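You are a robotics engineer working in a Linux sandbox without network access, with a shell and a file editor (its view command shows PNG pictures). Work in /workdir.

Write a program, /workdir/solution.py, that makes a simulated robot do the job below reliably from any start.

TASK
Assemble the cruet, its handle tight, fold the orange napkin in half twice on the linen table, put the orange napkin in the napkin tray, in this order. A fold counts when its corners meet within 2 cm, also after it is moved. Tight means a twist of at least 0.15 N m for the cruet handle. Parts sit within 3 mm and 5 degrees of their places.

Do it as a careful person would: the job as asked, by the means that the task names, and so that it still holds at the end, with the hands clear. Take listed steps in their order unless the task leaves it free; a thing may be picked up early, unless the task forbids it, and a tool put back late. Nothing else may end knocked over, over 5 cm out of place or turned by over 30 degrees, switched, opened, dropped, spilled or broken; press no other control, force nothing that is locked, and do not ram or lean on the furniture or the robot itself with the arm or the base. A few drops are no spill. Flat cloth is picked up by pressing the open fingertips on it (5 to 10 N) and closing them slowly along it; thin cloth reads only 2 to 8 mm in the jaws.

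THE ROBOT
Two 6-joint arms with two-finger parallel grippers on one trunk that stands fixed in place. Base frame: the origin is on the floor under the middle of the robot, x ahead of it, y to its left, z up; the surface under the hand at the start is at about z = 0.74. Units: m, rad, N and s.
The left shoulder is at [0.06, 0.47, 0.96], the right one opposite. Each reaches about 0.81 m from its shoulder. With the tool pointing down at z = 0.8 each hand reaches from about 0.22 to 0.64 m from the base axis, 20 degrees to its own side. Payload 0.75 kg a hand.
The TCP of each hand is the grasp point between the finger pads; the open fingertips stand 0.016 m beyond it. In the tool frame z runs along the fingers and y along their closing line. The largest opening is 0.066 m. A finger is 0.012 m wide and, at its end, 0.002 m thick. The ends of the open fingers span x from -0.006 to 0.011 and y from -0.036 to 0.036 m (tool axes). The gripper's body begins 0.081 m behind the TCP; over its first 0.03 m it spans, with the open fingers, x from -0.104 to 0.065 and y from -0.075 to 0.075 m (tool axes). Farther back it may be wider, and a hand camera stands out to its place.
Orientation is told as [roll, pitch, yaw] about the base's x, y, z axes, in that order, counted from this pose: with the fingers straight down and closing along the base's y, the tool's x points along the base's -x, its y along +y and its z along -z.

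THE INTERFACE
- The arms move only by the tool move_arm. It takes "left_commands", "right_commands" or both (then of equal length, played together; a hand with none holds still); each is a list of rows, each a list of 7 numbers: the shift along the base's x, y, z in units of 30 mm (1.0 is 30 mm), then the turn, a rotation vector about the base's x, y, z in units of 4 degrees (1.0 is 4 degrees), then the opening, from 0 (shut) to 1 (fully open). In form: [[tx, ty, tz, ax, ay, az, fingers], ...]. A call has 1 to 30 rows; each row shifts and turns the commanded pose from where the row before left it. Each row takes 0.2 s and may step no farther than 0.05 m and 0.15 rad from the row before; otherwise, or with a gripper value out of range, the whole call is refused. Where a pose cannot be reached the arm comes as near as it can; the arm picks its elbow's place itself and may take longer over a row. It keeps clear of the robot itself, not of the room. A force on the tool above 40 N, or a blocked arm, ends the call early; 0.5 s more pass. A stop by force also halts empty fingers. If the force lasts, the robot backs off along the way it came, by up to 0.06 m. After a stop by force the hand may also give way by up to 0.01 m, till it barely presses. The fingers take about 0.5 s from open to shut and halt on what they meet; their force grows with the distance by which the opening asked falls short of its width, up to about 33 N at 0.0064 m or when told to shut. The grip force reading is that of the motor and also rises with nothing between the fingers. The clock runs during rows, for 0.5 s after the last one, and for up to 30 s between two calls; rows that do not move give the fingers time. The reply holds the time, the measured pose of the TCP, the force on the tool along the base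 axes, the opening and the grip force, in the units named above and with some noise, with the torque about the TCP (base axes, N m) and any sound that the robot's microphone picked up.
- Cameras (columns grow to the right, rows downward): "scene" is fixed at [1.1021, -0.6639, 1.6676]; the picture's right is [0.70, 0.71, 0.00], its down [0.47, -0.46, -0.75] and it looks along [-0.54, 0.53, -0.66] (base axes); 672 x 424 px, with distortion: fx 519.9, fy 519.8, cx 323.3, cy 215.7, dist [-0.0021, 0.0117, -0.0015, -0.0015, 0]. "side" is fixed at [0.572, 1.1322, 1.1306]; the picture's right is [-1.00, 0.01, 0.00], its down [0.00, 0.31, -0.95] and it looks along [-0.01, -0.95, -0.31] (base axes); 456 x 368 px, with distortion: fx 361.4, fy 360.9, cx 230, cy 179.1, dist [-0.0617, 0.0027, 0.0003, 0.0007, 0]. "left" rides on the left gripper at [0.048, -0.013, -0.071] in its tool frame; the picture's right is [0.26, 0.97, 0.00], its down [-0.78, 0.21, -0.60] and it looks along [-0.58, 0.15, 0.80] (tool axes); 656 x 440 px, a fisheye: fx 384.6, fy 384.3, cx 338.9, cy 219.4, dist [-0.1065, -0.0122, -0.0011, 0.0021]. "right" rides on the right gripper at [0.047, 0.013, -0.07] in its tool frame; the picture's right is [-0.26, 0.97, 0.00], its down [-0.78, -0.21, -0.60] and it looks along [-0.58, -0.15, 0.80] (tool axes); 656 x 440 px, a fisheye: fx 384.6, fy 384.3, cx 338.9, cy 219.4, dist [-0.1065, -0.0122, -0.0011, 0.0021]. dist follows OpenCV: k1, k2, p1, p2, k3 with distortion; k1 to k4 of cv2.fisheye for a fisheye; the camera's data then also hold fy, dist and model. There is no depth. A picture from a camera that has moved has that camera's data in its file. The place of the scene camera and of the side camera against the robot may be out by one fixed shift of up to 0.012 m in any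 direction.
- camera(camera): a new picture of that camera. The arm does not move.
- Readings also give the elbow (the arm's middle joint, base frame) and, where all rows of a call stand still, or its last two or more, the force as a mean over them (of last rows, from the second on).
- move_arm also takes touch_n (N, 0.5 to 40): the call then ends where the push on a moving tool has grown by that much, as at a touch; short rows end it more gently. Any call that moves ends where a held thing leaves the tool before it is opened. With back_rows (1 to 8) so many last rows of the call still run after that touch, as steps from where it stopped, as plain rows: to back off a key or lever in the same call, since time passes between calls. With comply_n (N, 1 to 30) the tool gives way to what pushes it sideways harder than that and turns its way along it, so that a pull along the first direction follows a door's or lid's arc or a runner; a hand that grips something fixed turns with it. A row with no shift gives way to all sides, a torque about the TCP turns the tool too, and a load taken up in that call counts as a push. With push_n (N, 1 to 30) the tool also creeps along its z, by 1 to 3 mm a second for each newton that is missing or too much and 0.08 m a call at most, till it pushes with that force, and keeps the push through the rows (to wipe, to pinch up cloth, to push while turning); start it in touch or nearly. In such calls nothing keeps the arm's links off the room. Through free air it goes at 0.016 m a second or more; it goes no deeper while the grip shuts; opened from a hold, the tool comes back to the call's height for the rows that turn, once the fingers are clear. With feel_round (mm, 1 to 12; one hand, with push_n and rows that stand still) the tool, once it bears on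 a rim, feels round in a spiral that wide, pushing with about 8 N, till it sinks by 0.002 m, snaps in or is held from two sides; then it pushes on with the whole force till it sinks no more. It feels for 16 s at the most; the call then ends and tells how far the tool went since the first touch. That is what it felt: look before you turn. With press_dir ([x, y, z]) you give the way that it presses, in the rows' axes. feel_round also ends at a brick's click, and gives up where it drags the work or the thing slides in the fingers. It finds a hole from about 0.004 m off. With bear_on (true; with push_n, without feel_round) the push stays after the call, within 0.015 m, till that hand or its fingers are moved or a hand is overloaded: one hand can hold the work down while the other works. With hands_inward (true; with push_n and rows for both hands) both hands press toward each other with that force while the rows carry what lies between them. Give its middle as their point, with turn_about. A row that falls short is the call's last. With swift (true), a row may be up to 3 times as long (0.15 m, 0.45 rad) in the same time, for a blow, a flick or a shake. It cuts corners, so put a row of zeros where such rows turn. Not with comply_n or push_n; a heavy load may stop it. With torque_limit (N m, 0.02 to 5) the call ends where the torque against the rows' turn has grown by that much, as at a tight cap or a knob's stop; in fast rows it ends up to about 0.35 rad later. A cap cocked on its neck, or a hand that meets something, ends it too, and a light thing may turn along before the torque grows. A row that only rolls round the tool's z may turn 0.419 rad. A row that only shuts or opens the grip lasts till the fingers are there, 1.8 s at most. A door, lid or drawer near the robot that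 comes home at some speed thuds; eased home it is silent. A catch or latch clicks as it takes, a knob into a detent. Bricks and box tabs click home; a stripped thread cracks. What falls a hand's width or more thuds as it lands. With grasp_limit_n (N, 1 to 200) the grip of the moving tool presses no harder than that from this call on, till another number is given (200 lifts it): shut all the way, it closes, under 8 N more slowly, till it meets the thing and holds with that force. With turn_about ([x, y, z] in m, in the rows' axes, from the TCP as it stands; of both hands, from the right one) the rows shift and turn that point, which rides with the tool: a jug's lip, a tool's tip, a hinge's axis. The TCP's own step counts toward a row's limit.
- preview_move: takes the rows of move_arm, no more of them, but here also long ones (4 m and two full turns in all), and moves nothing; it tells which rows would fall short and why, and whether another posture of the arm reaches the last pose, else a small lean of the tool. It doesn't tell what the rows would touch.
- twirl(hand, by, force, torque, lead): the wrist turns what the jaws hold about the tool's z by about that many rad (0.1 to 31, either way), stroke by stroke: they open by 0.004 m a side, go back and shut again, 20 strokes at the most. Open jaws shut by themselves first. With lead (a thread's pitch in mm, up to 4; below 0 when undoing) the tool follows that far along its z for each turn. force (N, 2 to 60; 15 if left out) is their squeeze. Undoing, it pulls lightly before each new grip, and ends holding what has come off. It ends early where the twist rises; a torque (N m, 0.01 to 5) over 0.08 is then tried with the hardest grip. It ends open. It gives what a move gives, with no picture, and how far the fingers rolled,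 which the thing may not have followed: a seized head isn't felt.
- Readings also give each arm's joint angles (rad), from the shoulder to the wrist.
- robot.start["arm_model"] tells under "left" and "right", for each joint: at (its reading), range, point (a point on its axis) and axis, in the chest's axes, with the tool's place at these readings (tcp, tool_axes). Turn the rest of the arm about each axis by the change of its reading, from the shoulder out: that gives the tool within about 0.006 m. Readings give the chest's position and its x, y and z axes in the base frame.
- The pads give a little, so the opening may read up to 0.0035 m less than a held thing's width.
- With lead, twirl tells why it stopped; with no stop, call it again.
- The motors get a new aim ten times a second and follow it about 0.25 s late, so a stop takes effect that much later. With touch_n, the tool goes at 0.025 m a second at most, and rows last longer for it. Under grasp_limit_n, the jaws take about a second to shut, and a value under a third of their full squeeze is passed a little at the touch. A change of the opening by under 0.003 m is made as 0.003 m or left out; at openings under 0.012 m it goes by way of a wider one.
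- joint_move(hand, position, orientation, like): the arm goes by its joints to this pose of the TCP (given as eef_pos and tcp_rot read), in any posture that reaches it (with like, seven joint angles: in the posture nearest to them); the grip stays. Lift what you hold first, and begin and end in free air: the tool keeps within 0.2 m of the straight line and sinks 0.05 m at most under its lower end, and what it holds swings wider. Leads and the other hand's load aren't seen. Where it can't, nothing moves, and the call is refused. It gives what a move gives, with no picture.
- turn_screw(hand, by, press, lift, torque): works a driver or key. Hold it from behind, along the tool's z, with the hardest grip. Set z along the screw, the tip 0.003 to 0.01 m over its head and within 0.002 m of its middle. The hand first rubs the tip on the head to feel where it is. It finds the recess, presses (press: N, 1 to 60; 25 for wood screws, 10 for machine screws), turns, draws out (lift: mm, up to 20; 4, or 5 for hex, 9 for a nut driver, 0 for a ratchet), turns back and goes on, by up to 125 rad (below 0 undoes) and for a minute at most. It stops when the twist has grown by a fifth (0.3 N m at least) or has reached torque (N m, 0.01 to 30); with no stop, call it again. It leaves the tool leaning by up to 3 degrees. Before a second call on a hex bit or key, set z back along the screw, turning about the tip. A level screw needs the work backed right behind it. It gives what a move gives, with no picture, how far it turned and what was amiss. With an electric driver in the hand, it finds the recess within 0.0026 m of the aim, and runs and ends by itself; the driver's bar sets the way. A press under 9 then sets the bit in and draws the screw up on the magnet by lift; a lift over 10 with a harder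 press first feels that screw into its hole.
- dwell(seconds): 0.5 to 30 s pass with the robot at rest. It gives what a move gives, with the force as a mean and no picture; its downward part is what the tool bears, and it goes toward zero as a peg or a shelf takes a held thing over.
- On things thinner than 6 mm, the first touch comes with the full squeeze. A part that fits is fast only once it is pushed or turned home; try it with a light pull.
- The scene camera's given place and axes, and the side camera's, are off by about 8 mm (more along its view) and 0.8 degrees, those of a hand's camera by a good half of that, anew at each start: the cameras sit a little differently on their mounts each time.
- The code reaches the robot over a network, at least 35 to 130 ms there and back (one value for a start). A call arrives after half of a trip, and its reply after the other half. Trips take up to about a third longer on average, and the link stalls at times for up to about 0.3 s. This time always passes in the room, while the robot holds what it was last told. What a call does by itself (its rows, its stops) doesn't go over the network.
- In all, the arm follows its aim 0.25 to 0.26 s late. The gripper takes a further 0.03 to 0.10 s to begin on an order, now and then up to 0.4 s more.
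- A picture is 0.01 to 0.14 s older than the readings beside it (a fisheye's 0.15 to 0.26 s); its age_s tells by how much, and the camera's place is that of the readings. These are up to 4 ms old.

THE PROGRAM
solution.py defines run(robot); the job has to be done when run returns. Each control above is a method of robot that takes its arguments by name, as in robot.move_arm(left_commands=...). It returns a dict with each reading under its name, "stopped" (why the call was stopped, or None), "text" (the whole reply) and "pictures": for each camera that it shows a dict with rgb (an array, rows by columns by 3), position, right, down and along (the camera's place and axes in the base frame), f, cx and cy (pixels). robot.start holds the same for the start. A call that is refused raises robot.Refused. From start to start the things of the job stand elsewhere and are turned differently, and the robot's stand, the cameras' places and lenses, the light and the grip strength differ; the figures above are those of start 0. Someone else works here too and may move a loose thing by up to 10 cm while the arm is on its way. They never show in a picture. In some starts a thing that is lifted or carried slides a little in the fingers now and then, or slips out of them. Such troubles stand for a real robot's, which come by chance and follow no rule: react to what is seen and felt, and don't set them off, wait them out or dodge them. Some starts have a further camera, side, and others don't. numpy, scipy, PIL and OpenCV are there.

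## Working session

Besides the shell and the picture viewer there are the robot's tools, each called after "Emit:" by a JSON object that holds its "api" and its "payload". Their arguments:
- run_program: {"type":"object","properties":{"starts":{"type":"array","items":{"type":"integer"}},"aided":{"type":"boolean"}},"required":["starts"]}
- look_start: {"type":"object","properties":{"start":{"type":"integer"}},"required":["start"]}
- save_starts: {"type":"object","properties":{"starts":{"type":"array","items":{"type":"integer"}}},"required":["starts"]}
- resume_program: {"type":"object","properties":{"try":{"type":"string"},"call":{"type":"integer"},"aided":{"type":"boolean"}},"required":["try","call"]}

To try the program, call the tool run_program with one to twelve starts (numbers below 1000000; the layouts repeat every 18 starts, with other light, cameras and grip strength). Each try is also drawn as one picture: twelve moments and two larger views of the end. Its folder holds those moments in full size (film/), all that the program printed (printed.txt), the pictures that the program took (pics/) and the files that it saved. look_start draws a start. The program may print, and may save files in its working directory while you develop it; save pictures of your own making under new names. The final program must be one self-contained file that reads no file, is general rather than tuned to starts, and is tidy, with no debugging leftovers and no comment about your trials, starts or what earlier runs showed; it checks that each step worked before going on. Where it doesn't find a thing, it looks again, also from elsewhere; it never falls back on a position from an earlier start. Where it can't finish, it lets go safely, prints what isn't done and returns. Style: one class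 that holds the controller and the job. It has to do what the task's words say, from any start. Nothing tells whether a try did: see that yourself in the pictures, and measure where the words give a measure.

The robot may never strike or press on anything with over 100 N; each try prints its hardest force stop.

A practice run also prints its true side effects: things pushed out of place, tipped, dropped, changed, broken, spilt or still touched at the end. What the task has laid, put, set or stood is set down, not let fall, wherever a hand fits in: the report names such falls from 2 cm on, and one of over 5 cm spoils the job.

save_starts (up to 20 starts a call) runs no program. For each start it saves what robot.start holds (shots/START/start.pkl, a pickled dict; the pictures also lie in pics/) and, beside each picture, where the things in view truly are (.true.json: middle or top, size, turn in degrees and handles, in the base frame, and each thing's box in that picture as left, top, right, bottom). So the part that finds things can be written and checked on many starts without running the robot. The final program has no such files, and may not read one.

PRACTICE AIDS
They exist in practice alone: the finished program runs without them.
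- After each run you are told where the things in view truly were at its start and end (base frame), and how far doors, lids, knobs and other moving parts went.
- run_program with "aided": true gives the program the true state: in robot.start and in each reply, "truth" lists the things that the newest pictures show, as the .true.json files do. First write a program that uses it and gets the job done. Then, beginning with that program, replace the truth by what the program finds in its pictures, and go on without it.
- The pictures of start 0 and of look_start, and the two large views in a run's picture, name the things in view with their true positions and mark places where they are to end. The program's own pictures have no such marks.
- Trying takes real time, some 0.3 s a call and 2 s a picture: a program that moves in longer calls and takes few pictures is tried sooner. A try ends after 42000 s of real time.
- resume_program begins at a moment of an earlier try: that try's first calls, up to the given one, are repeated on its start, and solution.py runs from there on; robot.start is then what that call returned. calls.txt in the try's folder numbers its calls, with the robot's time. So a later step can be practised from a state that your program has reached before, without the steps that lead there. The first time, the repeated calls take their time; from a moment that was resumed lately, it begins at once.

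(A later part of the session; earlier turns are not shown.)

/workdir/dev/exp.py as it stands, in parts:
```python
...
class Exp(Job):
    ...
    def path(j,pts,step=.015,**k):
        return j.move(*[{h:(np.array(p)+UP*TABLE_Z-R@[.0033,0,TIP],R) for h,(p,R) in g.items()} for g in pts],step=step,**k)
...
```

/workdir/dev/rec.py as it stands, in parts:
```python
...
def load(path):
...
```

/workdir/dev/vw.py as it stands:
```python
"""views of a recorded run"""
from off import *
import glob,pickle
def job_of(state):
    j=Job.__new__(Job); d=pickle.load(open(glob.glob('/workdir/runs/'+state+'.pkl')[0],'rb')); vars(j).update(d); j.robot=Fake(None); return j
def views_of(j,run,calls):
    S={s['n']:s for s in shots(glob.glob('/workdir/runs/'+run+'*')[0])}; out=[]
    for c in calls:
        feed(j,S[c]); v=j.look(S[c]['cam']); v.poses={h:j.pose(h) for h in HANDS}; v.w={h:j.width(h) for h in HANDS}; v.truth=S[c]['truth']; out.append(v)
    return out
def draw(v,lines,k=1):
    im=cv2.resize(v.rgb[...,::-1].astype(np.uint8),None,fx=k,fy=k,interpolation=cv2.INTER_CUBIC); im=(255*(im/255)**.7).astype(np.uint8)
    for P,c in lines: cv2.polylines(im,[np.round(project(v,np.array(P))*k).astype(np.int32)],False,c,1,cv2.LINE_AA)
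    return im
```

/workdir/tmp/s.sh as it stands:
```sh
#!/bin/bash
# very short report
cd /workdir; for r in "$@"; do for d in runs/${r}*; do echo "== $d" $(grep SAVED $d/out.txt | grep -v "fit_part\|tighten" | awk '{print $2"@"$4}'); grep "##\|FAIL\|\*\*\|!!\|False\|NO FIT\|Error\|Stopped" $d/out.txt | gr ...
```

Emit:
{"api": "run_program", "payload": {"starts": [22,20,24,25,26,28], "aided": true}}

```text
start 22: the program ran to its end; ended at 1159 s after 433 calls; force stops 0; side effects: none; picture: runs/154_start22/film.png
truly, at the start (base frame, m): salt pot middle [0.355, -0.272, 0.775], turned -90.0 degrees; pepper pot middle [0.355, -0.342, 0.775], turned -90.0 degrees; oregano pot middle [0.433, -0.45, 0.775], turned -90.0 degrees; mustard pot middle [0.352, -0.418, 0.775], turned -90.0 degrees; cruet column middle [0.5, -0.45, 0.771], turned -90.0 degrees; cruet handle middle [0.55, -0.42, 0.764], turned -90.0 degrees; orange napkin middle [0.414, -0.021, 0.741], its own corners [[0.21, 0.126, 0.741], [0.27, -0.224, 0.741], [0.616, -0.164, 0.741], [0.558, 0.178, 0.741]], 98% lying open; linen table top [0.545, -0.02, 0.74], turned -90.0 degrees; napkin tray top [0.445, 0.32, 0.745], turned -90.0 degrees; cruet tray middle [0.445, -0.36, 0.746], turned -90.0 degrees; cruet stand middle [0.489, -0.324, 0.783], turned -90.0 degrees; napkin tray middle [0.445, 0.32, 0.755], turned -90.0 degrees
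truly, at the end (base frame, m): salt pot middle [0.467, -0.137, 0.756], turned 45.0 degrees; pepper pot middle [0.522, -0.291, 0.787], turned -110.0 degrees; oregano pot middle [0.433, -0.45, 0.775], turned -90.0 degrees; mustard pot middle [0.352, -0.418, 0.775], turned -90.0 degrees; cruet column middle [0.488, -0.323, 0.783], turned -99.0 degrees; cruet handle middle [0.55, -0.42, 0.764], turned -90.0 degrees; orange napkin middle [0.414, -0.021, 0.741], its own corners [[0.21, 0.126, 0.741], [0.27, -0.224, 0.741], [0.616, -0.164, 0.741], [0.558, 0.178, 0.741]], 98% lying open; linen table top [0.545, -0.02, 0.74], turned -90.0 degrees; napkin tray top [0.445, 0.32, 0.745], turned -90.0 degrees; napkin tray middle [0.445, 0.32, 0.755], turned -90.0 degrees; cruet tray middle [0.445, -0.36, 0.746], turned -90.0 degrees; cruet stand middle [0.488, -0.323, 0.783], turned -90.0 degrees

start 20: the program ran to its end; ended at 701 s after 436 calls; force stops 0; side effects: none; picture: runs/154_start20/film.png
truly, at the start (base frame, m): salt pot middle [0.355, -0.272, 0.775], turned -90.0 degrees; pepper pot middle [0.355, -0.342, 0.775], turned -90.0 degrees; oregano pot middle [0.433, -0.45, 0.775], turned -90.0 degrees; mustard pot middle [0.352, -0.418, 0.775], turned -90.0 degrees; cruet column middle [0.5, -0.45, 0.771], turned -90.0 degrees; cruet handle middle [0.55, -0.42, 0.764], turned -90.0 degrees; orange napkin middle [0.46, -0.042, 0.741], its own corners [[0.285, 0.139, 0.741], [0.283, -0.217, 0.741], [0.634, -0.219, 0.741], [0.637, 0.128, 0.741]], 97% lying open; linen table top [0.545, -0.02, 0.74], turned -90.0 degrees; napkin tray top [0.445, 0.32, 0.745], turned -90.0 degrees
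truly, at the end (base frame, m): salt pot middle [0.523, -0.359, 0.787], turned -147.0 degrees; pepper pot middle [0.522, -0.294, 0.787], turned -111.0 degrees; oregano pot middle [0.457, -0.294, 0.787], turned -106.0 degrees; mustard pot middle [0.456, -0.361, 0.787], turned -66.0 degrees; cruet column middle [0.489, -0.327, 0.783], turned -92.0 degrees; cruet handle middle [0.489, -0.327, 0.831], turned -58.0 degrees; orange napkin middle [0.435, 0.316, 0.749], its own corners [[0.524, 0.23, 0.748], [0.523, 0.235, 0.747], [0.53, 0.232, 0.746], [0.403, 0.353, 0.754]], 25% lying open; linen table top [0.545, -0.02, 0.74], turned -90.0 degrees; napkin tray top [0.445, 0.32, 0.745], turned -90.0 degrees; napkin tray middle [0.445, 0.32, 0.755], turned -90.0 degrees; cruet tray middle [0.445, -0.36, 0.746], turned -90.0 degrees; cruet stand middle [0.489, -0.327, 0.783], turned -90.0 degrees

start 24: the program ran to its end; ended at 690 s after 431 calls; force stops 0; side effects: none; picture: runs/154_start24/film.png
truly, at the start (base frame, m): salt pot middle [0.355, -0.272, 0.775], turned -90.0 degrees; pepper pot middle [0.355, -0.342, 0.775], turned -90.0 degrees; oregano pot middle [0.433, -0.45, 0.775], turned -90.0 degrees; mustard pot middle [0.352, -0.418, 0.775], turned -90.0 degrees; cruet column middle [0.5, -0.45, 0.771], turned -90.0 degrees; cruet handle middle [0.55, -0.42, 0.764], turned -90.0 degrees; orange napkin middle [0.513, -0.011, 0.741], its own corners [[0.324, 0.155, 0.741], [0.35, -0.2, 0.741], [0.7, -0.173, 0.741], [0.675, 0.173, 0.741]], 98% lying open; linen table top [0.545, -0.02, 0.74], turned -90.0 degrees; napkin tray top [0.445, 0.32, 0.745], turned -90.0 degrees; cruet tray middle [0.445, -0.36, 0.746], turned -90.0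 degrees; cruet stand middle [0.489, -0.324, 0.783], turned -90.0 degrees; napkin tray middle [0.445, 0.32, 0.755], turned -90.0 degrees
truly, at the end (base frame, m): salt pot middle [0.522, -0.364, 0.787], turned -155.0 degrees; pepper pot middle [0.529, -0.299, 0.787], turned -116.0 degrees; oregano pot middle [0.462, -0.292, 0.787], turned -111.0 degrees; mustard pot middle [0.456, -0.358, 0.787], turned -71.0 degrees; cruet column middle [0.492, -0.328, 0.783], turned -102.0 degrees; cruet handle middle [0.492, -0.328, 0.831], turned -68.0 degrees; orange napkin middle [0.448, 0.321, 0.747], its own corners [[0.54, 0.246, 0.749], [0.536, 0.237, 0.747], [0.536, 0.235, 0.746], [0.535, 0.246, 0.749]], 26% lying open; linen table top [0.545, -0.02, 0.74], turned -90.0 degrees; napkin tray top [0.445, 0.32, 0.745], turned -90.0 degrees; napkin tray middle [0.445, 0.32, 0.755], turned -90.0 degrees; cruet tray middle [0.446, -0.36, 0.746], turned -90.0 degrees; cruet stand middle [0.492, -0.328, 0.783], turned -96.0 degrees

start 25: the program ran to its end; ended at 634 s after 419 calls; force stops 0; side effects: none; picture: runs/154_start25/film.png
truly, at the start (base frame, m): salt pot middle [0.355, -0.272, 0.775], turned -90.0 degrees; pepper pot middle [0.355, -0.342, 0.775], turned -90.0 degrees; oregano pot middle [0.433, -0.45, 0.775], turned -90.0 degrees; mustard pot middle [0.352, -0.418, 0.775], turned -90.0 degrees; cruet column middle [0.5, -0.45, 0.771], turned -90.0 degrees; cruet handle middle [0.55, -0.42, 0.764], turned -90.0 degrees; orange napkin middle [0.495, 0.005, 0.741], its own corners [[0.323, 0.189, 0.741], [0.314, -0.167, 0.741], [0.665, -0.175, 0.741], [0.675, 0.172, 0.741]], 98% lying open; linen table top [0.545, -0.02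, 0.74], turned -90.0 degrees; napkin tray top [0.445, 0.32, 0.745], turned -90.0 degrees; cruet tray middle [0.445, -0.36, 0.746], turned -90.0 degrees; cruet stand middle [0.489, -0.324, 0.783], turned -90.0 degrees; napkin tray middle [0.445, 0.32, 0.755], turned -90.0 degrees
truly, at the end (base frame, m): salt pot middle [0.523, -0.36, 0.787], turned -153.0 degrees; pepper pot middle [0.526, -0.294, 0.787], turned -118.0 degrees; oregano pot middle [0.458, -0.291, 0.787], turned -108.0 degrees; mustard pot middle [0.456, -0.357, 0.787], turned -68.0 degrees; cruet column middle [0.491, -0.325, 0.783], turned -94.0 degrees; cruet handle middle [0.491, -0.326, 0.831], turned -67.0 degrees; orange napkin middle [0.462, 0.338, 0.747], its own corners [[0.547, 0.252, 0.748], [0.544, 0.252, 0.747], [0.545, 0.251, 0.746], [0.541, 0.251, 0.749]], 26% lying open; linen table top [0.545, -0.02, 0.74], turned -90.0 degrees; napkin tray top [0.445, 0.32, 0.745], turned -90.0 degrees; napkin tray middle [0.445, 0.32, 0.755], turned -90.0 degrees; cruet tray middle [0.446, -0.36, 0.746], turned -90.0 degrees; cruet stand middle [0.491, -0.326, 0.783], turned -93.0 degrees

start 26: the program ran to its end; ended at 638 s after 402 calls; force stops 0; side effects: none; picture: runs/154_start26/film.png
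truly, at the start (base frame, m): salt pot middle [0.355, -0.272, 0.775], turned -90.0 degrees; pepper pot middle [0.355, -0.342, 0.775], turned -90.0 degrees; oregano pot middle [0.433, -0.45, 0.775], turned -90.0 degrees; mustard pot middle [0.352, -0.418, 0.775], turned -90.0 degrees; cruet column middle [0.5, -0.45, 0.771], turned -90.0 degrees; cruet handle middle [0.55, -0.42, 0.764], turned -90.0 degrees; orange napkin middle [0.472, -0.046, 0.741], its own corners [[0.296, 0.134, 0.741], [0.296, -0.222, 0.741], [0.647, -0.221, 0.741], [0.647, 0.125, 0.741]], 97% lying open; linen table top [0.545, -0.02, 0.74], turned -90.0 degrees; napkin tray top [0.445, 0.32, 0.745], turned -90.0 degrees; cruet stand middle [0.489, -0.324, 0.783], turned -90.0 degrees; cruet tray middle [0.445, -0.36, 0.746], turned -90.0 degrees; napkin tray middle [0.445, 0.32, 0.755], turned -90.0 degrees
truly, at the end (base frame, m): salt pot middle [0.439, -0.335, 0.787], turned 104.0 degrees; pepper pot middle [0.5, -0.361, 0.787], turned 137.0 degrees; oregano pot middle [0.526, -0.3, 0.787], turned 142.0 degrees; mustard pot middle [0.464, -0.274, 0.787], turned -177.0 degrees; cruet column middle [0.482, -0.317, 0.783], turned 149.0 degrees; cruet handle middle [0.482, -0.318, 0.831], turned -172.0 degrees; orange napkin middle [0.472, -0.046, 0.741], its own corners [[0.296, 0.134, 0.741], [0.296, -0.222, 0.741], [0.647, -0.221, 0.741], [0.647, 0.125, 0.741]], 97% lying open; linen table top [0.545, -0.02, 0.74], turned -90.0 degrees; napkin tray top [0.445, 0.32, 0.745], turned -90.0 degrees; napkin tray middle [0.445, 0.32, 0.755], turned -90.0 degrees; cruet stand middle [0.482, -0.318, 0.783], turned 157.0 degrees; cruet tray middle [0.449, -0.356, 0.746], turned -91.0 degrees

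start 28: the program ran to its end; ended at 689 s after 421 calls; force stops 0; side effects: none; picture: runs/154_start28/film.png
truly, at the start (base frame, m): salt pot middle [0.355, -0.272, 0.775], turned -90.0 degrees; pepper pot middle [0.355, -0.342, 0.775], turned -90.0 degrees; oregano pot middle [0.433, -0.45, 0.775], turned -90.0 degrees; mustard pot middle [0.352, -0.418, 0.775], turned -90.0 degrees; cruet column middle [0.5, -0.45, 0.771], turned -90.0 degrees; cruet handle middle [0.55, -0.42, 0.764], turned -90.0 degrees; orange napkin middle [0.39, -0.033, 0.741], its own corners [[0.222, 0.154, 0.741], [0.206, -0.201, 0.741], [0.557, -0.216, 0.741], [0.573, 0.13, 0.741]], 98% lying open; linen table top [0.545, -0.02, 0.74], turned -90.0 degrees; napkin tray top [0.445, 0.32, 0.745], turned -90.0 degrees; cruet tray middle [0.445, -0.36, 0.746], turned -90.0 degrees; cruet stand middle [0.489, -0.324, 0.783], turned -90.0 degrees; napkin tray middle [0.445, 0.32, 0.755], turned -90.0 degrees
truly, at the end (base frame, m): salt pot middle [0.523, -0.352, 0.787], turned -149.0 degrees; pepper pot middle [0.522, -0.286, 0.787], turned -110.0 degrees; oregano pot middle [0.456, -0.287, 0.787], turned -104.0 degrees; mustard pot middle [0.458, -0.353, 0.787], turned -65.0 degrees; cruet column middle [0.49, -0.32, 0.783], turned -97.0 degrees; cruet handle middle [0.49, -0.32, 0.831], turned -55.0 degrees; orange napkin middle [0.442, 0.339, 0.749], its own corners [[0.553, 0.275, 0.748], [0.54, 0.258, 0.746], [0.551, 0.26, 0.746], [0.334, 0.362, 0.754]], 27% lying open; linen table top [0.545, -0.02, 0.74], turned -90.0 degrees; napkin tray top [0.445, 0.32, 0.745], turned -90.0 degrees; napkin tray middle [0.445, 0.32, 0.755], turned -90.0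 degrees; cruet tray middle [0.447, -0.359, 0.746], turned -90.0 degrees; cruet stand middle [0.49, -0.32, 0.783], turned -89.0 degrees
```

```bash
cd /workdir && HEAD=14 tmp/s.sh 154; cat src/50_cruet.py
```

```text
== runs/154_start20 cruet@240 take@265 two@294 hang@303 fold1@316 pair@351 held2@366 fold2@381 held4@419
[316] ## fold1 0-3[-7,-7] 1-2[2,-3] z [1,1,1,1] gap 10 top 8
[381] ## fold2 span 0.112 3-2[-139,128] 0-2[-4,-9] 1-2[-5,-1] z [3,1,1,16] gap 193 top 29
[427] ## tray 3-2[-127,121] 0-2[-6,-2] 1-2[-7,3] z [8,7,6,14] gap 176 top 30
== runs/154_start22
  ** [77] stopped in row 8 (right hand): the held thing left the tool; the commanded pose is now the measured one
  !! [77] salt pot (355 -272 775) -> (450 -153 756) 47 tilt 91
[76-78] insert salt -> False (-102.5 52.4 86.7)
[82-97] sits salt -> False seen(-8.5 2.8 1.8) true(-54.3 219.3 -22) tilt91
[97-147] pick salt -> False w0.0536 fit(533.7 -319 768) s0.27 n158 c0.00
[151-152] sits salt -> False seen(-6.1 9.2 0.3) true(-54.3 219.3 -22) tilt91
[152-216] pick salt -> False w0.0536 fit(533.6 -319.6 768.3) s0.25 n157 c0.00
[220-221] sits salt -> False seen(-6.2 9.2 0.7) true(-54.3 219.3 -22) tilt91
[221-285] pick salt -> False w0.0536 fit(533.9 -320.4 768.2) s0.28 n159 c0.00
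[289-290] sits salt -> False seen(-6 8.2 -1.6) true(-54.3 219.3 -22) tilt91
[290-354] pick salt -> False w0.0536 fit(513.5 -350.6 755) s0.81 n169 c0.00
[358-359] sits salt -> False seen(-6.4 8.3 -2) true(-54.3 219.3 -22) tilt91
[359-423] pick salt -> False w0.0536 fit(533.9 -318.8 768.1) s0.25 n148 c0.00
[427-428] sits salt -> False seen(-5.6 8.8 -0.4) true(-54.3 219.3 -22) tilt91
== runs/154_start24 cruet@232 take@257 two@291 hang@299 fold1@312 pair@345 held2@358 fold2@376 held4@414
[312] ## fold1 0-3[-9,-4] 1-2[3,-2] z [1,1,1,1] gap 10 top 9
[376] ## fold2 span 0.129 3-2[2,3] 0-2[4,2] 1-2[-1,1] z [5,2,1,6] gap 6 top 18
[422] ## tray 3-2[-1,11] 0-2[4,11] 1-2[0,2] z [9,7,6,9] gap 12 top 21
== runs/154_start25 cruet@217 take@243 two@279 hang@289 fold1@302 pair@334 held2@347 fold2@365 held4@402
[302] ## fold1 0-3[-7,-2] 1-2[0,0] z [1,2,1,1] gap 7 top 5
[365] ## fold2 span 0.122 3-2[0,-3] 0-2[3,-4] 1-2[-1,0] z [3,1,1,4] gap 6 top 21
[410] ## tray 3-2[-4,0] 0-2[2,1] 1-2[-1,1] z [8,7,6,9] gap 6 top 19
== runs/154_start26
  ** [80] stopped in row 5 (right hand): the held thing left the tool; the commanded pose is now the measured one
[79-81] insert salt -> False (-164.3 86.1 80.2)
[85-86] sits salt -> False seen(-165.4 87 -11.9) true(-166.3 84.3 -12) tilt0
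  !! [87] salt pot (355 -272 775) -> (382 -320 775) -87 tilt 0
  !! [292] salt pot (521 -357 792) -> (499 -365 787) -176 tilt 0
  !! [292] pepper pot (520 -291 791) -> (533 -308 787) -143 tilt 0
  !! [292] oregano pot (454 -291 790) -> (478 -273 787) -137 tilt 0
  !! [292] mustard pot (454 -357 791) -> (441 -329 787) -96 tilt 0
  !! [351] salt pot (499 -365 787) -> (483 -368 787) 168 tilt 0
  !! [351] pepper pot (533 -308 787) -> (532 -324 787) -159 tilt 0
  !! [355] oregano pot (478 -273 787) -> (491 -274 787) -155 tilt 0
  !! [355] mustard pot (441 -329 787) -> (439 -316 787) -114 tilt 0
  !! [379] salt pot (483 -368 787) -> (437 -337 787) 104 tilt 0
  !! [379] pepper pot (532 -324 787) -> (499 -362 787) 137 tilt 0
== runs/154_start28 cruet@225 take@254 two@285 hang@293 fold1@306 pair@339 held2@352 fold2@367 held4@404
  ** [43] stopped in row 6 (right hand): the force on the tool changed by as much as was asked; the commanded pose now l
[43-44] is_down column 0.758 -> False 
[306] ## fold1 0-3[-1,-3] 1-2[5,0] z [2,2,1,1] gap 5 top 10
[367] ## fold2 span 0.106 3-2[-222,109] 0-2[5,17] 1-2[-9,-4] z [2,1,1,1] gap 247 top 28
[412] ## tray 3-2[-217,102] 0-2[2,15] 1-2[-11,-2] z [8,6,6,14] gap 240 top 35
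    # ---- Assembling the cruet ----

    def carry(self, pose, height):
        """Take the right hand up to a height, across and down to a pose."""
        tcp, tool = self.pose("right")
        return self.move({"right": (at_height(tcp, max(height, tcp[2])), tool)},
                         {"right": (at_height(pose[0], max(height, pose[0][2])), pose[1])}, {"right": pose})

    def rise(self, hand, height, step=0.015):
        tcp, tool = self.pose(hand)
        return self.move({hand: (tcp + UP * height, tool)}, step=step)

    def holds(self, name):
        return abs(self.width("right") + 0.0015 - 2 * PARTS[name].radius) < 0.0035

    def held_pose(self):
        tcp, tool = self.pose("right")
        return tcp + tool @ self.held[0], tool @ self.held[1]

    def clear_yaw(self, name, foot):
        """The yaw at which open fingers round a part keep farthest from all else."""
        tall = [solid for solid in self.solids(name) if solid[5] > foot[2] + PARTS[name].grip_z - 0.004]

        def room(yaw):
            spots = foot + np.outer([-0.05, -0.036, 0.036, 0.05], bearing(yaw + np.pi / 2))
            gaps = [norm(spots[:, :2] - (x, y)).min() - outer for x, y, _, outer, _, _ in tall]
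            return min(gaps + [0.022]) - 0.002 * abs(yaw - 0.3)

        return max(np.radians(np.arange(-75, 110, 5)), key=room)

    def take_stock(self, wanted):
        """Look over the cruet tray from one side after another for the wanted parts; returns those not seen."""
        fits = {name: NO_MATCH for name in PARTS if name not in self.seated}
        former = {name: self.places.pop(name) for name in fits if name in self.places}
        for yaw, back in ((0.0, 0.12), (0.0, 0.21), (-1.4, 0.1), (1.4, 0.13), (0.0, 0.0), (0.8, -0.03), (-0.9, -0.03)):
            self.carry(viewpoint(self.stand[0], 0.27, yaw, back), CLEAR_Z + 0.06)
            view = self.look("right")
            self.sight_stand(view)
            for name in [name for name in fits if name not in self.places]:
                fits[name] = max(fits[name], self.best_match(view, name), key=lambda fit: fit.merit)
                if fits[name].merit >= SURE:
                    self.places[name] = fits[name].place
            if all(name in self.places for name in wanted):
                break
        self.places = {**former, **self.places, **{name: fit.place for name, fit in fits.items() if fit.merit > LIKELY}}
        return [name for name in wanted if fits[name].merit <= LIKELY]

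    def hover_over(self, name):
        """Bring the open fingers over a part, following it if it was moved; returns whether they are over it."""
        part = PARTS[name]
        self.arms["right"].opening = min(OPENING, 2 * part.radius + 0.022)
        for _ in range(4):
            foot = self.places[name]
            height = max(CLEAR_Z, foot[2] + part.height + 0.013) + TIP
            self.carry((at_height(foot, height), pointing_down(self.clear_yaw(name, foot))), height + 0.01)
            if not self.sight_part(self.look("right"), name):
                self.take_stock([name])
            elif norm(self.places[name] - foot) < 0.006:
                return True
        return False

    def pick(self, name):
        """Grip a standing part; returns whether it is in the fingers."""
        if not self.hover_over(name):
            return False
        foot, axes = self.places[name], pointing_down(heading(-self.pose("right")[1][:, 0]))
        if self.move({"right": (foot + UP * (PARTS[name].grip_z + TIP), axes)}, step=0.006, touch_n=12):
            return False
        leaning = name in self.handled and norm(foot - self.seat(name)) < PARTS[name].radius + 0.01
        if not (self.sight_part(self.look("right"), name) and norm(self.places[name] - foot) < 0.005):
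            if not leaning:
                return False
            self.places[name] = foot
        tcp, tool = self.pose("right")
        self.held = (self.places[name] - tcp) @ tool * [1, 0, 1], turn([0, np.arctan2(*tool[2, [0, 2]]), 0])
        self.set_opening(["right"], 0, rows=4)
        self.handled.add(name)
        return self.holds(name)

    def holding_at(self, name, foot):
        """The tool pose that holds the part upright with its foot at a place."""
        axes = pointing_down(self.clear_yaw(name, at_height(foot, min(foot[2], self.seat(name)[2]))))
        axes = turn(np.cross(axes @ self.held[1][:, 2], UP)) @ axes
        return foot - axes @ self.held[0], axes

    def wiggle(self, hand, radius):
        """Lead the fingertips round in a small spiral by the wrist, whose joints stick least."""
        arm = self.arms[hand]
        aim = inverse(arm.read, arm.aim, self.angles(hand)) - arm.senses * FRICTION * [0, 0, 0, 1, 1, 0]
        spiral = [(radius * t / 0.27 + 0.003) * np.array([0, 0, 0, np.cos(14 * t), np.sin(14 * t), 0])
                  for t in np.linspace(0.2, 1, 16)]
        self.send({hand: [forward(arm.read, aim + offset)[:2] for offset in spiral + [0, 0]]})

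    def sink_to(self, z):
        """Lower the held part's foot to a height, wiggling it if it catches; returns whether it got there."""
        self.lower("right", self.held_pose()[0][2] - z)
        if self.held_pose()[0][2] > z + 0.002:
            self.wiggle("right", 0.0025)
        return self.held_pose()[0][2] < z + 0.002

    def is_down(self, name, level):
        """Whether the held part has reached a level, and not merely slid or swung in the fingers."""
        axis = self.held[1][:, 2]
        self.sight_held(self.look("right"), name)
        return self.held_pose()[0][2] < level + 0.004 and norm(self.held[1][:, 2] - axis) < 0.1

    def insert(self, name):
        """Carry the held part to the stand and lower it into its seat; returns whether it is down."""
        mouth = RING_Z if name in POTS else ROD_Z
        bottom = THREAD_Z if name == "handle" else PARTS[name].seat[2]
        height = CLEAR_Z + 0.008
        for _ in range(10):
            seat = self.seat(name)
            pose = self.holding_at(name, at_height(seat, height))
            self.carry(pose, pose[0][2])
            view = self.look("right")
            if not self.holds(name) or not self.sight_held(view, name):
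                return False
            if not self.sight_stand(view):
                self.rise("right", 0.08)
                self.places.pop(name)
                self.note_stand(self.find_stand(STANDING))
            level = self.stand[0][2] + mouth
            if norm(self.seat(name) - seat) > 0.006:
                height = CLEAR_Z + 0.008
            elif height > level + 0.014:
                height = level + 0.011
            else:
                self.settle("right", self.holding_at(name, at_height(self.seat(name), level + 0.004)), self.held[0])
                if self.holds(name) and self.sink_to(level - 0.007):
                    level = self.stand[0][2] + bottom
                    self.lower("right", self.held_pose()[0][2] - level + 0.002, step=0.004, touch_n=14)
                    if self.is_down(name, level):
                        return True
        return False

    def put_back(self, name, foot):
        """Stand the held part where it was taken from."""
        self.carry(self.holding_at(name, foot + 0.015 * UP), CLEAR_Z + self.held[0][2])
        self.lower("right", 0.02, touch_n=6)

    def release(self, name):
        if self.holds(name):
            self.places[name] = self.held_pose()[0]
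        self.relax("right")
        self.set_opening(["right"], 2 * PARTS[name].radius + 0.014, rows=4)
        self.rise("right", max(CLEAR_Z + TIP - self.pose("right")[0][2], 0.045))
        self.reset_aim("right")

    def sits(self, name):
        """Look whether a part stands upright in its seat."""
        view = self.look("right")
        if not (self.sight_stand(view) and self.sight_part(view, name)) and self.take_stock([name]):
            raise Unfinished(f"the {name} is not to be seen standing")
        return norm((self.places[name] - self.seat(name)) * [1, 1, 0.4]) < 0.0028

    def fit_part(self, name):
        for _ in range(6):
            lifted = self.pick(name)
            origin = self.places[name]
            try:
                lifted = lifted and not self.insert(name)
            finally:
                if lifted and self.holds(name):
                    self.put_back(name, origin)
                self.release(name)
            if self.sits(name):
                self.seated.add(name)
                return
        raise Unfinished(f"the {name} is not in its place on the stand")

    def twist(self):
        return self.reading["right_wrist_torque"][2]

    def tighten(self):
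        """Screw the handle down stroke by stroke, bearing on it so that the stand doesn't turn along."""
        handle, home, idle, tight = PARTS["handle"], self.seat("handle"), [], False
        for _ in range(10):
            self.roll("right", -STROKE / 2 - self.angles("right")[5], 0.145)
            idle.append(abs(self.twist()))
            self.sight_stand(self.look("right"))
            back = at_height(home - self.seat("handle"), 0)
            place = self.seat("handle") + back * min(0.15, 0.002 / max(norm(back), 0.001))
            pose = place + UP * (handle.grip_z + TIP + 0.003), pointing_down(heading(-self.pose("right")[1][:, 0]))
            self.carry(pose, pose[0][2])
            self.settle("right", pose, np.zeros(3))
            self.set_opening(["right"], 0, rows=4)
            self.lower("right", 0.003)
            if self.holds("handle") and self.roll("right", STROKE, 0.135, torque_limit=0.15):
                self.rise("right", -0.003)
                twists = []
                while len(twists) < 7 and not tight:
                    self.roll("right", 0.035, 0.02)
                    twists.append(self.twist() - np.mean(idle))
                    tight = len(twists) > 2 and np.mean(twists[-3:]) > TIGHT
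                    if twists[-1] < TIGHT:
                        self.lower("right", 0.0015)
            self.relax("right")
            self.set_opening(["right"], 2 * handle.radius + 0.012, rows=4)
            if tight:
                break
        self.rise("right", 0.05)
        if not tight:
            raise Unfinished("the handle does not get tight")

    def assemble_cruet(self):
        self.note_stand(self.find_stand(STANDING))
        missing = self.take_stock(PARTS)
        if missing:
            raise Unfinished("not to be seen: " + ", ".join(missing))
        for name in ("column", "pepper", "salt", "oregano", "mustard", "handle"):
            self.fit_part(name)
        self.tighten()
        self.note_stand(self.find_stand(STANDING))
```

```bash
cd /workdir && grep -l "fit_part\|insert" runs/*/out.txt 2>/dev/null | wc -l; grep -H "left the tool" runs/*/out.txt runs/*/printed.txt 2>/dev/null | cut -c1-110 | sort -u | head -40; for d in runs/15[34]*; do grep -H "left the tool" $d/calls.txt | cut -c1-200; done; head -5 runs/153_start22/calls.txt | cut -c1-200; grep -h -B1 -A3 "left the tool" runs/154_start2[26]/out.txt | cut -c1-160
```

```text
45
runs/009_start0/out.txt:[36] lift t 43.6 stopped in row 3 (left hand): the held thing left the tool; the comma
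runs/023_start16/out.txt:  ** [119] stopped in row 5 (right hand): the held thing left the tool; the commanded
runs/036_start0/out.txt:  ** [36] stopped in row 3 (left hand): the held thing left the tool; the commanded po
runs/062_start0/out.txt:  ** [39] stopped in row 8 (left hand): the held thing left the tool; the commanded po
runs/078_start2/out.txt:  ** [81] stopped in row 2 (left hand): the held thing left the tool; the commanded po
runs/142_start30/out.txt:  ** [112] stopped in row 6 (right hand): the held thing left the tool; the commanded
runs/143_start20/out.txt:  ** [105] stopped in row 5 (right hand): the held thing left the tool; the commanded
runs/154_start22/out.txt:  ** [77] stopped in row 8 (right hand): the held thing left the tool; the commanded 
runs/154_start26/out.txt:  ** [80] stopped in row 5 (right hand): the held thing left the tool; the commanded 
1 0.8 s joint_move
2 1.7 s joint_move
3 1.8 s camera
4 2.5 s camera
5 2.7 s camera
[71-76] pick salt -> True w0.0306 fit(353.9 -275.4 744.9) s0.93 n173 c0.00
  ** [77] stopped in row 8 (right hand): the held thing left the tool; the commanded pose is now the measured one
  !! [77] salt pot (355.0 -272.0 775.0) -> (450.0 -153.0 756.0) 47.0 tilt 91
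[76-78] insert salt -> False (-102.5 52.4 86.7)
[83-97] take_stock ->  
--
[74-79] pick salt -> True w0.0306 fit(354.3 -270.1 742.7) s0.97 n172 c0.00
  ** [80] stopped in row 5 (right hand): the held thing left the tool; the commanded pose is now the measured one
[79-81] insert salt -> False (-164.3 86.1 80.2)
[85-86] sits salt -> False seen(-165.4 87.0 -11.9) true(-166.3 84.3 -12.0) tilt0
  !! [87] salt pot (355.0 -272.0 775.0) -> (382.0 -320.0 775.0) -87.0 tilt 0
```

```bash
cd /workdir && for f in $(grep -l "insert salt" runs/*/out.txt runs/*/printed.txt 2>/dev/null); do echo -n "$(dirname $f | sed 's,runs/,,;s/_start/s/') "; done; echo; grep -v "^  \*\*.*torque grew" runs/154_start26/out.txt | sed -n '/insert handle/,$p' | cut -c1-150 | head -50
```

```text
021s1 022s3 022s4 022s5 022s6 022s7 022s9 023s10 023s11 023s12 023s13 023s14 023s15 023s16 023s17 023s5 023s8 023s9 122s11 122s12 122s15 122s16 122s2 122s4 142s19 142s21 142s23 142s27 142s30 142s34 143s18 143s20 143s22 143s27 143s29 143s30 154s20 154s22 154s24 154s25 154s26 154s28 
[163-178] insert handle -> True (0.8 0.1 4.0)
  !! [180] cruet handle (489.0 -324.0 836.0) -> (487.0 -324.0 834.0) -56.0 tilt 0
[182-183] sits handle -> True seen(-1.0 0.4 4.5) true(0.0 0.0 3.0) tilt0
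[158-183] fit_part handle -> None 
SAVED tighten183 call 183
[184-184] twist -> -0.170 
[196-196] twist -> -0.140 
[210-210] twist -> -0.220 
[221-221] twist -> -0.170 
[233-233] twist -> -0.190 
[242-242] twist -> 0.290 
[244-244] twist -> 0.290 
[246-246] twist -> 0.260 
[248-248] twist -> 0.310 
[250-250] twist -> 0.360 
[252-252] twist -> 0.350 
[254-254] twist -> 0.360 
[258-258] twist -> -0.190 
[268-268] twist -> 0.370 
[270-270] twist -> 0.370 
[272-272] twist -> 0.380 
[274-274] twist -> 0.340 
[276-276] twist -> 0.390 
[278-278] twist -> 0.340 
[280-280] twist -> 0.290 
[284-284] twist -> -0.100 
  !! [292] salt pot (521.0 -357.0 792.0) -> (499.0 -365.0 787.0) -176.0 tilt 0
  !! [292] pepper pot (520.0 -291.0 791.0) -> (533.0 -308.0 787.0) -143.0 tilt 0
  !! [292] oregano pot (454.0 -291.0 790.0) -> (478.0 -273.0 787.0) -137.0 tilt 0
  !! [292] mustard pot (454.0 -357.0 791.0) -> (441.0 -329.0 787.0) -96.0 tilt 0
[294-294] twist -> 0.300 
[296-296] twist -> 0.270 
[298-298] twist -> 0.310 
[300-300] twist -> 0.300 
[302-302] twist -> 0.310 
[304-304] twist -> 0.300 
[306-306] twist -> 0.310 
[310-310] twist -> -0.070 
[325-325] twist -> 0.340 
[327-327] twist -> 0.310 
[329-329] twist -> 0.300 
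[331-331] twist -> 0.290 
[333-333] twist -> 0.290 
[335-335] twist -> 0.290 
[337-337] twist -> 0.220 
[341-341] twist -> -0.030 
  !! [351] salt pot (499.0 -365.0 787.0) -> (483.0 -368.0 787.0) 168.0 tilt 0
  !! [351] pepper pot (533.0 -308.0 787.0) -> (532.0 -324.0 787.0) -159.0 tilt 0
[353-353] twist -> 0.280 
  !! [355] oregano pot (478.0 -273.0 787.0) -> (491.0 -274.0 787.0) -155.0 tilt 0
```

```bash
cd /workdir && cat tmp/t2.py; python3 tmp/t2.py 154 2>&1 | cut -c1-420 | head -40; sed -n '/def roll/,/def [a-z_]*(self/p;/def lower/,/^$/p;/def relax/,/^$/p' src/30_control.py
```

```text
import sys,re; sys.path[:0]=['/workdir/dev','/workdir']
from vw import *
for r in sys.argv[1:]:
  for d in sorted(glob.glob('runs/'+r+'*')):
    m=re.search(r'\[(\d+)-(\d+)\] tighten.*\], ([-\d.]+)\), \(\[.*\], ([-\d.]+)\)',open(d+'/out.txt').read())
    if not m: continue
    lo,hi=int(m[1]),int(m[2]); out=[]; on=False; prev=None; idle=[]
    for name,kw,q in load(d):
        if name=='move_arm' and lo<=q['n']<=hi:
            c=np.array(kw['right_commands']); a=q['right_joint angles'][6]
            if 'torque grew' in (q['stopped'] or ''): on=True; out.append('|'); a0=a
            if abs(c[:,5].sum())>20 and not q['stopped']: idle.append(int(100*q['right_wrist_torque'][2]))
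            if on and c[-1,6]>0: on=False
            if on: out.append(f"{'r' if abs(c[:,5].sum())>.4 else ''}{(a-a0)*100:.0f}:{q['right_wrist_torque'][2]*100:.0f}/{q['right_wrist_force'][2]:.0f}")
    print(d[5:],'rel',(float(m[3])-float(m[4]))%360,'stand',m[4],*out,'free',idle[-5:])
154_start20 rel 32.0 stand -90.0 | r0:-39/2 -0:-28/2 r1:32/1 1:24/3 r4:37/4 r7:42/4 r6:-23/-7 free [-5, 18, -13, 18, -8]
154_start24 rel 28.0 stand -96.0 | r0:-52/2 -0:-31/2 r1:31/4 1:21/4 r4:50/3 r8:49/3 r8:-27/-8 free [-13, 3, -17, 4, -6]
154_start25 rel 26.0 stand -93.0 | r0:-40/3 -1:-17/3 r1:35/2 1:26/3 r4:51/3 r8:45/3 r7:-32/-6 free [-7, 12, -12, 13, -11]
154_start28 rel 34.0 stand -89.0 | r0:-39/1 -1:-33/3 r-0:47/3 r3:52/3 r6:51/2 r5:-27/-8 free [-4, 10, -9, 13, -8]
    def lower(self, hand, depth, step=0.002, **options):
        """Shift the aim truly straight down, so that the joints keep their lead."""
        arm = self.arms[hand]
        aim = inverse(arm.read, arm.aim, self.angles(hand))
        tcp, tool = forward(arm.true, aim)[:2]
        path = between((tcp, tool), (tcp - depth * UP, tool), min(int(abs(depth) / step) + 1, 29))
        return self.send({hand: [forward(arm.read, inverse(arm.true, pose, aim))[:2] for pose in path + path[-1:]]},
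                         **options)

    def roll(self, hand, angle, step, **options):
        """Turn the wrist alone, clockwise as the tool sees it."""
        place, tool = self.arms[hand].aim
        turns = np.linspace(0, angle, int(abs(angle) / step) + 2)[1:]
        return self.send({hand: [(place, tool @ turn(UP * a)) for a in turns]}, **options)

    def relax(self, hand):
    def relax(self, hand):
        """Take the lead for friction out of the aim, so that the arm stays put when shaken."""
        arm, angles = self.arms[hand], self.angles(hand)
        arm.senses = np.zeros(6)
        self.send({hand: [forward(arm.read, angles + joint_lead(arm.read, angles, arm.senses))[:2]]})
```

```bash
cd /workdir && cat > tmp/t3.py <<'E'
import sys,re; sys.path[:0]=['/workdir/dev','/workdir']
from vw import *
for r in sys.argv[1:]:
  for d in sorted(glob.glob('runs/'+r+'*')):
    t=open(d+'/out.txt').read()
    m=re.search(r'SAVED tighten\d+ call (\d+)',t)
    if not m: continue
    m2=re.search(r'\[(\d+)-(\d+)\] tighten',t)
    lo,hi=int(m[1]),int(m2[2]) if m2 else 999; out=[]; on=False; idle=[]; free=[]; last=None
    for name,kw,q in load(d):
        if lo<=q['n']<=hi+3 and name=='camera' and q.get('truth'):
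            T={x['name']:x for x in q['truth']}
            if 'cruet handle' in T and 'cruet stand' in T and out and out[-1][0]!='<': out.append(f"<rel {(T['cruet handle']['yaw']-T['cruet stand']['yaw'])%360:.0f} st {T['cruet stand']['yaw']:.0f}>")
        if name=='move_arm' and lo<=q['n']<=hi:
            c=np.array(kw['right_commands']); a=q['right_joint angles'][6]
            if 'torque grew' in (q['stopped'] or ''): on=True; out.append('|'); a0=a
            if abs(c[:,5].sum())>20 and not q['stopped']: (idle if c[-1,6]>0 else free).append(int(round(100*q['right_wrist_torque'][2])))
            if on and c[-1,6]>0: on=False
            if on and abs(c[:,5].sum())>.4: out.append(f"{(a-a0)*100:.0f}:{q['right_wrist_torque'][2]*100:.0f}")
    print(d[5:],*out[:34],'idle',idle,'free',free)
E
python3 tmp/t3.py 154 143 142 122| cut -c1-420
```

```text
Traceback (most recent call last):
  File "/workdir/tmp/t3.py", line 11, in <module>
    if lo<=q['n']<=hi+3 and name=='camera' and q.get('truth'):
           ~^^^^^
KeyError: 'n'
```

```bash
cd /workdir && sed -i "s/if lo<=q\['n'\]<=hi+3 and name=='camera' and/if name=='camera' and lo<=q['n']<=hi+3 and/" tmp/t3.py; python3 tmp/t3.py 154 143 142 122 2>&1| cut -c1-420
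```

```text
154_start20 | 0:-39 1:32 4:37 7:42 6:-23 <rel 32 st -90> idle [-13, -8, -5, -13, -8] free [11, 15, 18, 18]
154_start24 | 0:-52 1:31 4:50 8:49 8:-27 <rel 28 st -96> idle [-12, -9, -13, -17, -6] free [9, 9, 3, 4]
154_start25 | 0:-40 1:35 4:51 8:45 7:-32 <rel 26 st -93> idle [-8, -12, -7, -12, -11] free [5, 8, 12, 13]
Traceback (most recent call last):
  File "/workdir/tmp/t3.py", line 15, in <module>
    c=np.array(kw['right_commands']); a=q['right_joint angles'][6]
               ~~^^^^^^^^^^^^^^^^^^
KeyError: 'right_commands'
```

```bash
cd /workdir && sed -i "s/if name=='move_arm' and lo/if name=='move_arm' and 'right_commands' in kw and lo/" tmp/t3.py; python3 tmp/t3.py 154 143 142 122 2>&1| cut -c1-420; cat runs/154_start26/printed.txt | tail -3; ls runs/154_start26
```

```text
154_start20 | 0:-39 1:32 4:37 7:42 6:-23 <rel 32 st -90> idle [-13, -8, -5, -13, -8] free [11, 15, 18, 18]
154_start24 | 0:-52 1:31 4:50 8:49 8:-27 <rel 28 st -96> idle [-12, -9, -13, -17, -6] free [9, 9, 3, 4]
154_start25 | 0:-40 1:35 4:51 8:45 7:-32 <rel 26 st -93> idle [-8, -12, -7, -12, -11] free [5, 8, 12, 13]
154_start26 | 0:-29 0:29 4:29 7:26 12:31 15:36 18:35 21:36 <rel 35 st -93> | 0:-32 -0:37 3:37 7:38 10:34 14:39 18:34 21:29 <rel 34 st -96> | 0:-30 1:30 4:27 8:31 11:30 15:31 18:30 22:31 <rel 33 st -122> | 0:-26 0:34 4:31 idle [-17, -14, -22, -17, -19, -19, -7, -8, -14] free [21, 19, 21, 20]
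154_start28 | 0:-39 -0:47 3:52 6:51 5:-27 <rel 34 st -89> idle [-15, -9, -4, -9, -8] free [12, 10, 10, 13]
143_start18 | 0:-26 1:40 4:42 7:42 <rel 40 st -92> idle [-10, -15, -14, -9, -6] free [19, 13, 22, 11, 18, 21, 15, 11]
143_start20 | 0:-49 0:46 4:44 7:38 8:-29 <rel 35 st -172> idle [-12, -13, -9, -16, -18, -7] free [7, 16, 13, 20, 6, 16, 5, 19, 30, 67]
143_start22 | 0:-40 1:50 4:52 8:50 7:-29 <rel 28 st -91> idle [-12, -11, -6, -11, -11] free [16, 10, 9, 10, 8, 11, 18, 13]
143_start27 | 0:-35 1:33 5:38 8:41 8:-20 <rel 32 st -93> idle [-10, -15, -13, -7, -10] free [1, 9, 21, 9, 12, 16, 18, 16]
143_start29 | 0:-56 -0:47 3:41 7:43 7:-36 <rel 24 st -94> idle [-16, -11, -12, -15, -14] free [9, 9, 11, 10, 8, 11, 8, 14]
143_start30 | 0:-46 1:37 5:35 8:34 <rel 30 st -94> idle [-6, -9, -7, -9, -10] free [9, 14, 18, 16, 18, 16, 15, 16]
142_start19 | 0:-40 -0:49 3:49 6:50 6:-32 <rel 39 st -92> idle [-6, -15, -15, -18, -15] free [14, 20, 17, 16, 10, 18, 21, 16]
142_start21 | 0:-26 0:25 4:29 8:34 11:43 10:-19 <rel 46 st -92> idle [-11, -13, -6, -4, -9] free [18, 15, 21, 16, 15, 17, 15, 17]
142_start23 | 0:-34 1:33 5:36 8:36 7:-27 <rel 25 st -95> idle [-10, -11, -11, -15, -14] free [21, 19, 10, 19, 9, 15, 9, 19]
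142_start27 | 0:-41 1:49 4:50 9:43 <rel 37 st -95> idle [-2, -2, -6, -5, -7] free [6, 8, 15, 14, 10, 15, 12, 13]
142_start30 | 0:-37 1:49 4:46 8:44 8:-30 <rel 38 st -91> idle [-7, -11, -8, -13, -13] free [6, 18, 17, 15, 18, 14, 11, 18]
142_start34 | 0:-37 1:35 4:46 8:43 <rel 28 st -90> idle [-16, -7, -10, -12, -6] free [17, 17, 20, 21, 9, 11, 20, 11]
122_start11 | 0:-48 1:43 5:42 8:55 7:-15 <rel 30 st -92> idle [-10, -13, -12, -15, -16] free [17, 15, 12, 12, 16, 12, 19, 17]
122_start12 | 0:-42 1:41 4:38 8:46 7:-12 <rel 32 st -94> idle [-12, -17, -10, -13, -14] free [15, 13, 12, 12, 16, 13, 14, 14]
122_start15 | 0:-36 -1:35 3:36 7:30 11:31 13:51 18:49 18:-37 <rel 32 st -94> idle [-10, -16, -9, -11, -10] free [23, 13, 15, 20, 21, 20, 22, 19]
122_start16 | 0:-45 -0:47 4:49 7:49 7:-29 <rel 39 st -94> idle [-10, -5, -10, -15, -12] free [18, 10, 11, 17, 13, 8, 13, 15]
122_start4 | 0:-28 0:34 4:38 7:37 6:-23 <rel 46 st -90> idle [-14, -14, -10, -14, -10] free [19, 13, 16, 13, 15, 18, 18, 20]
calls.txt
film
film.png
fit_part113.pkl
fit_part135.pkl
fit_part158.pkl
fit_part33.pkl
fit_part54.pkl
fit_part74.pkl
log.pkl
out.txt
pics
printed.txt
solution.py
tighten183.pkl
```

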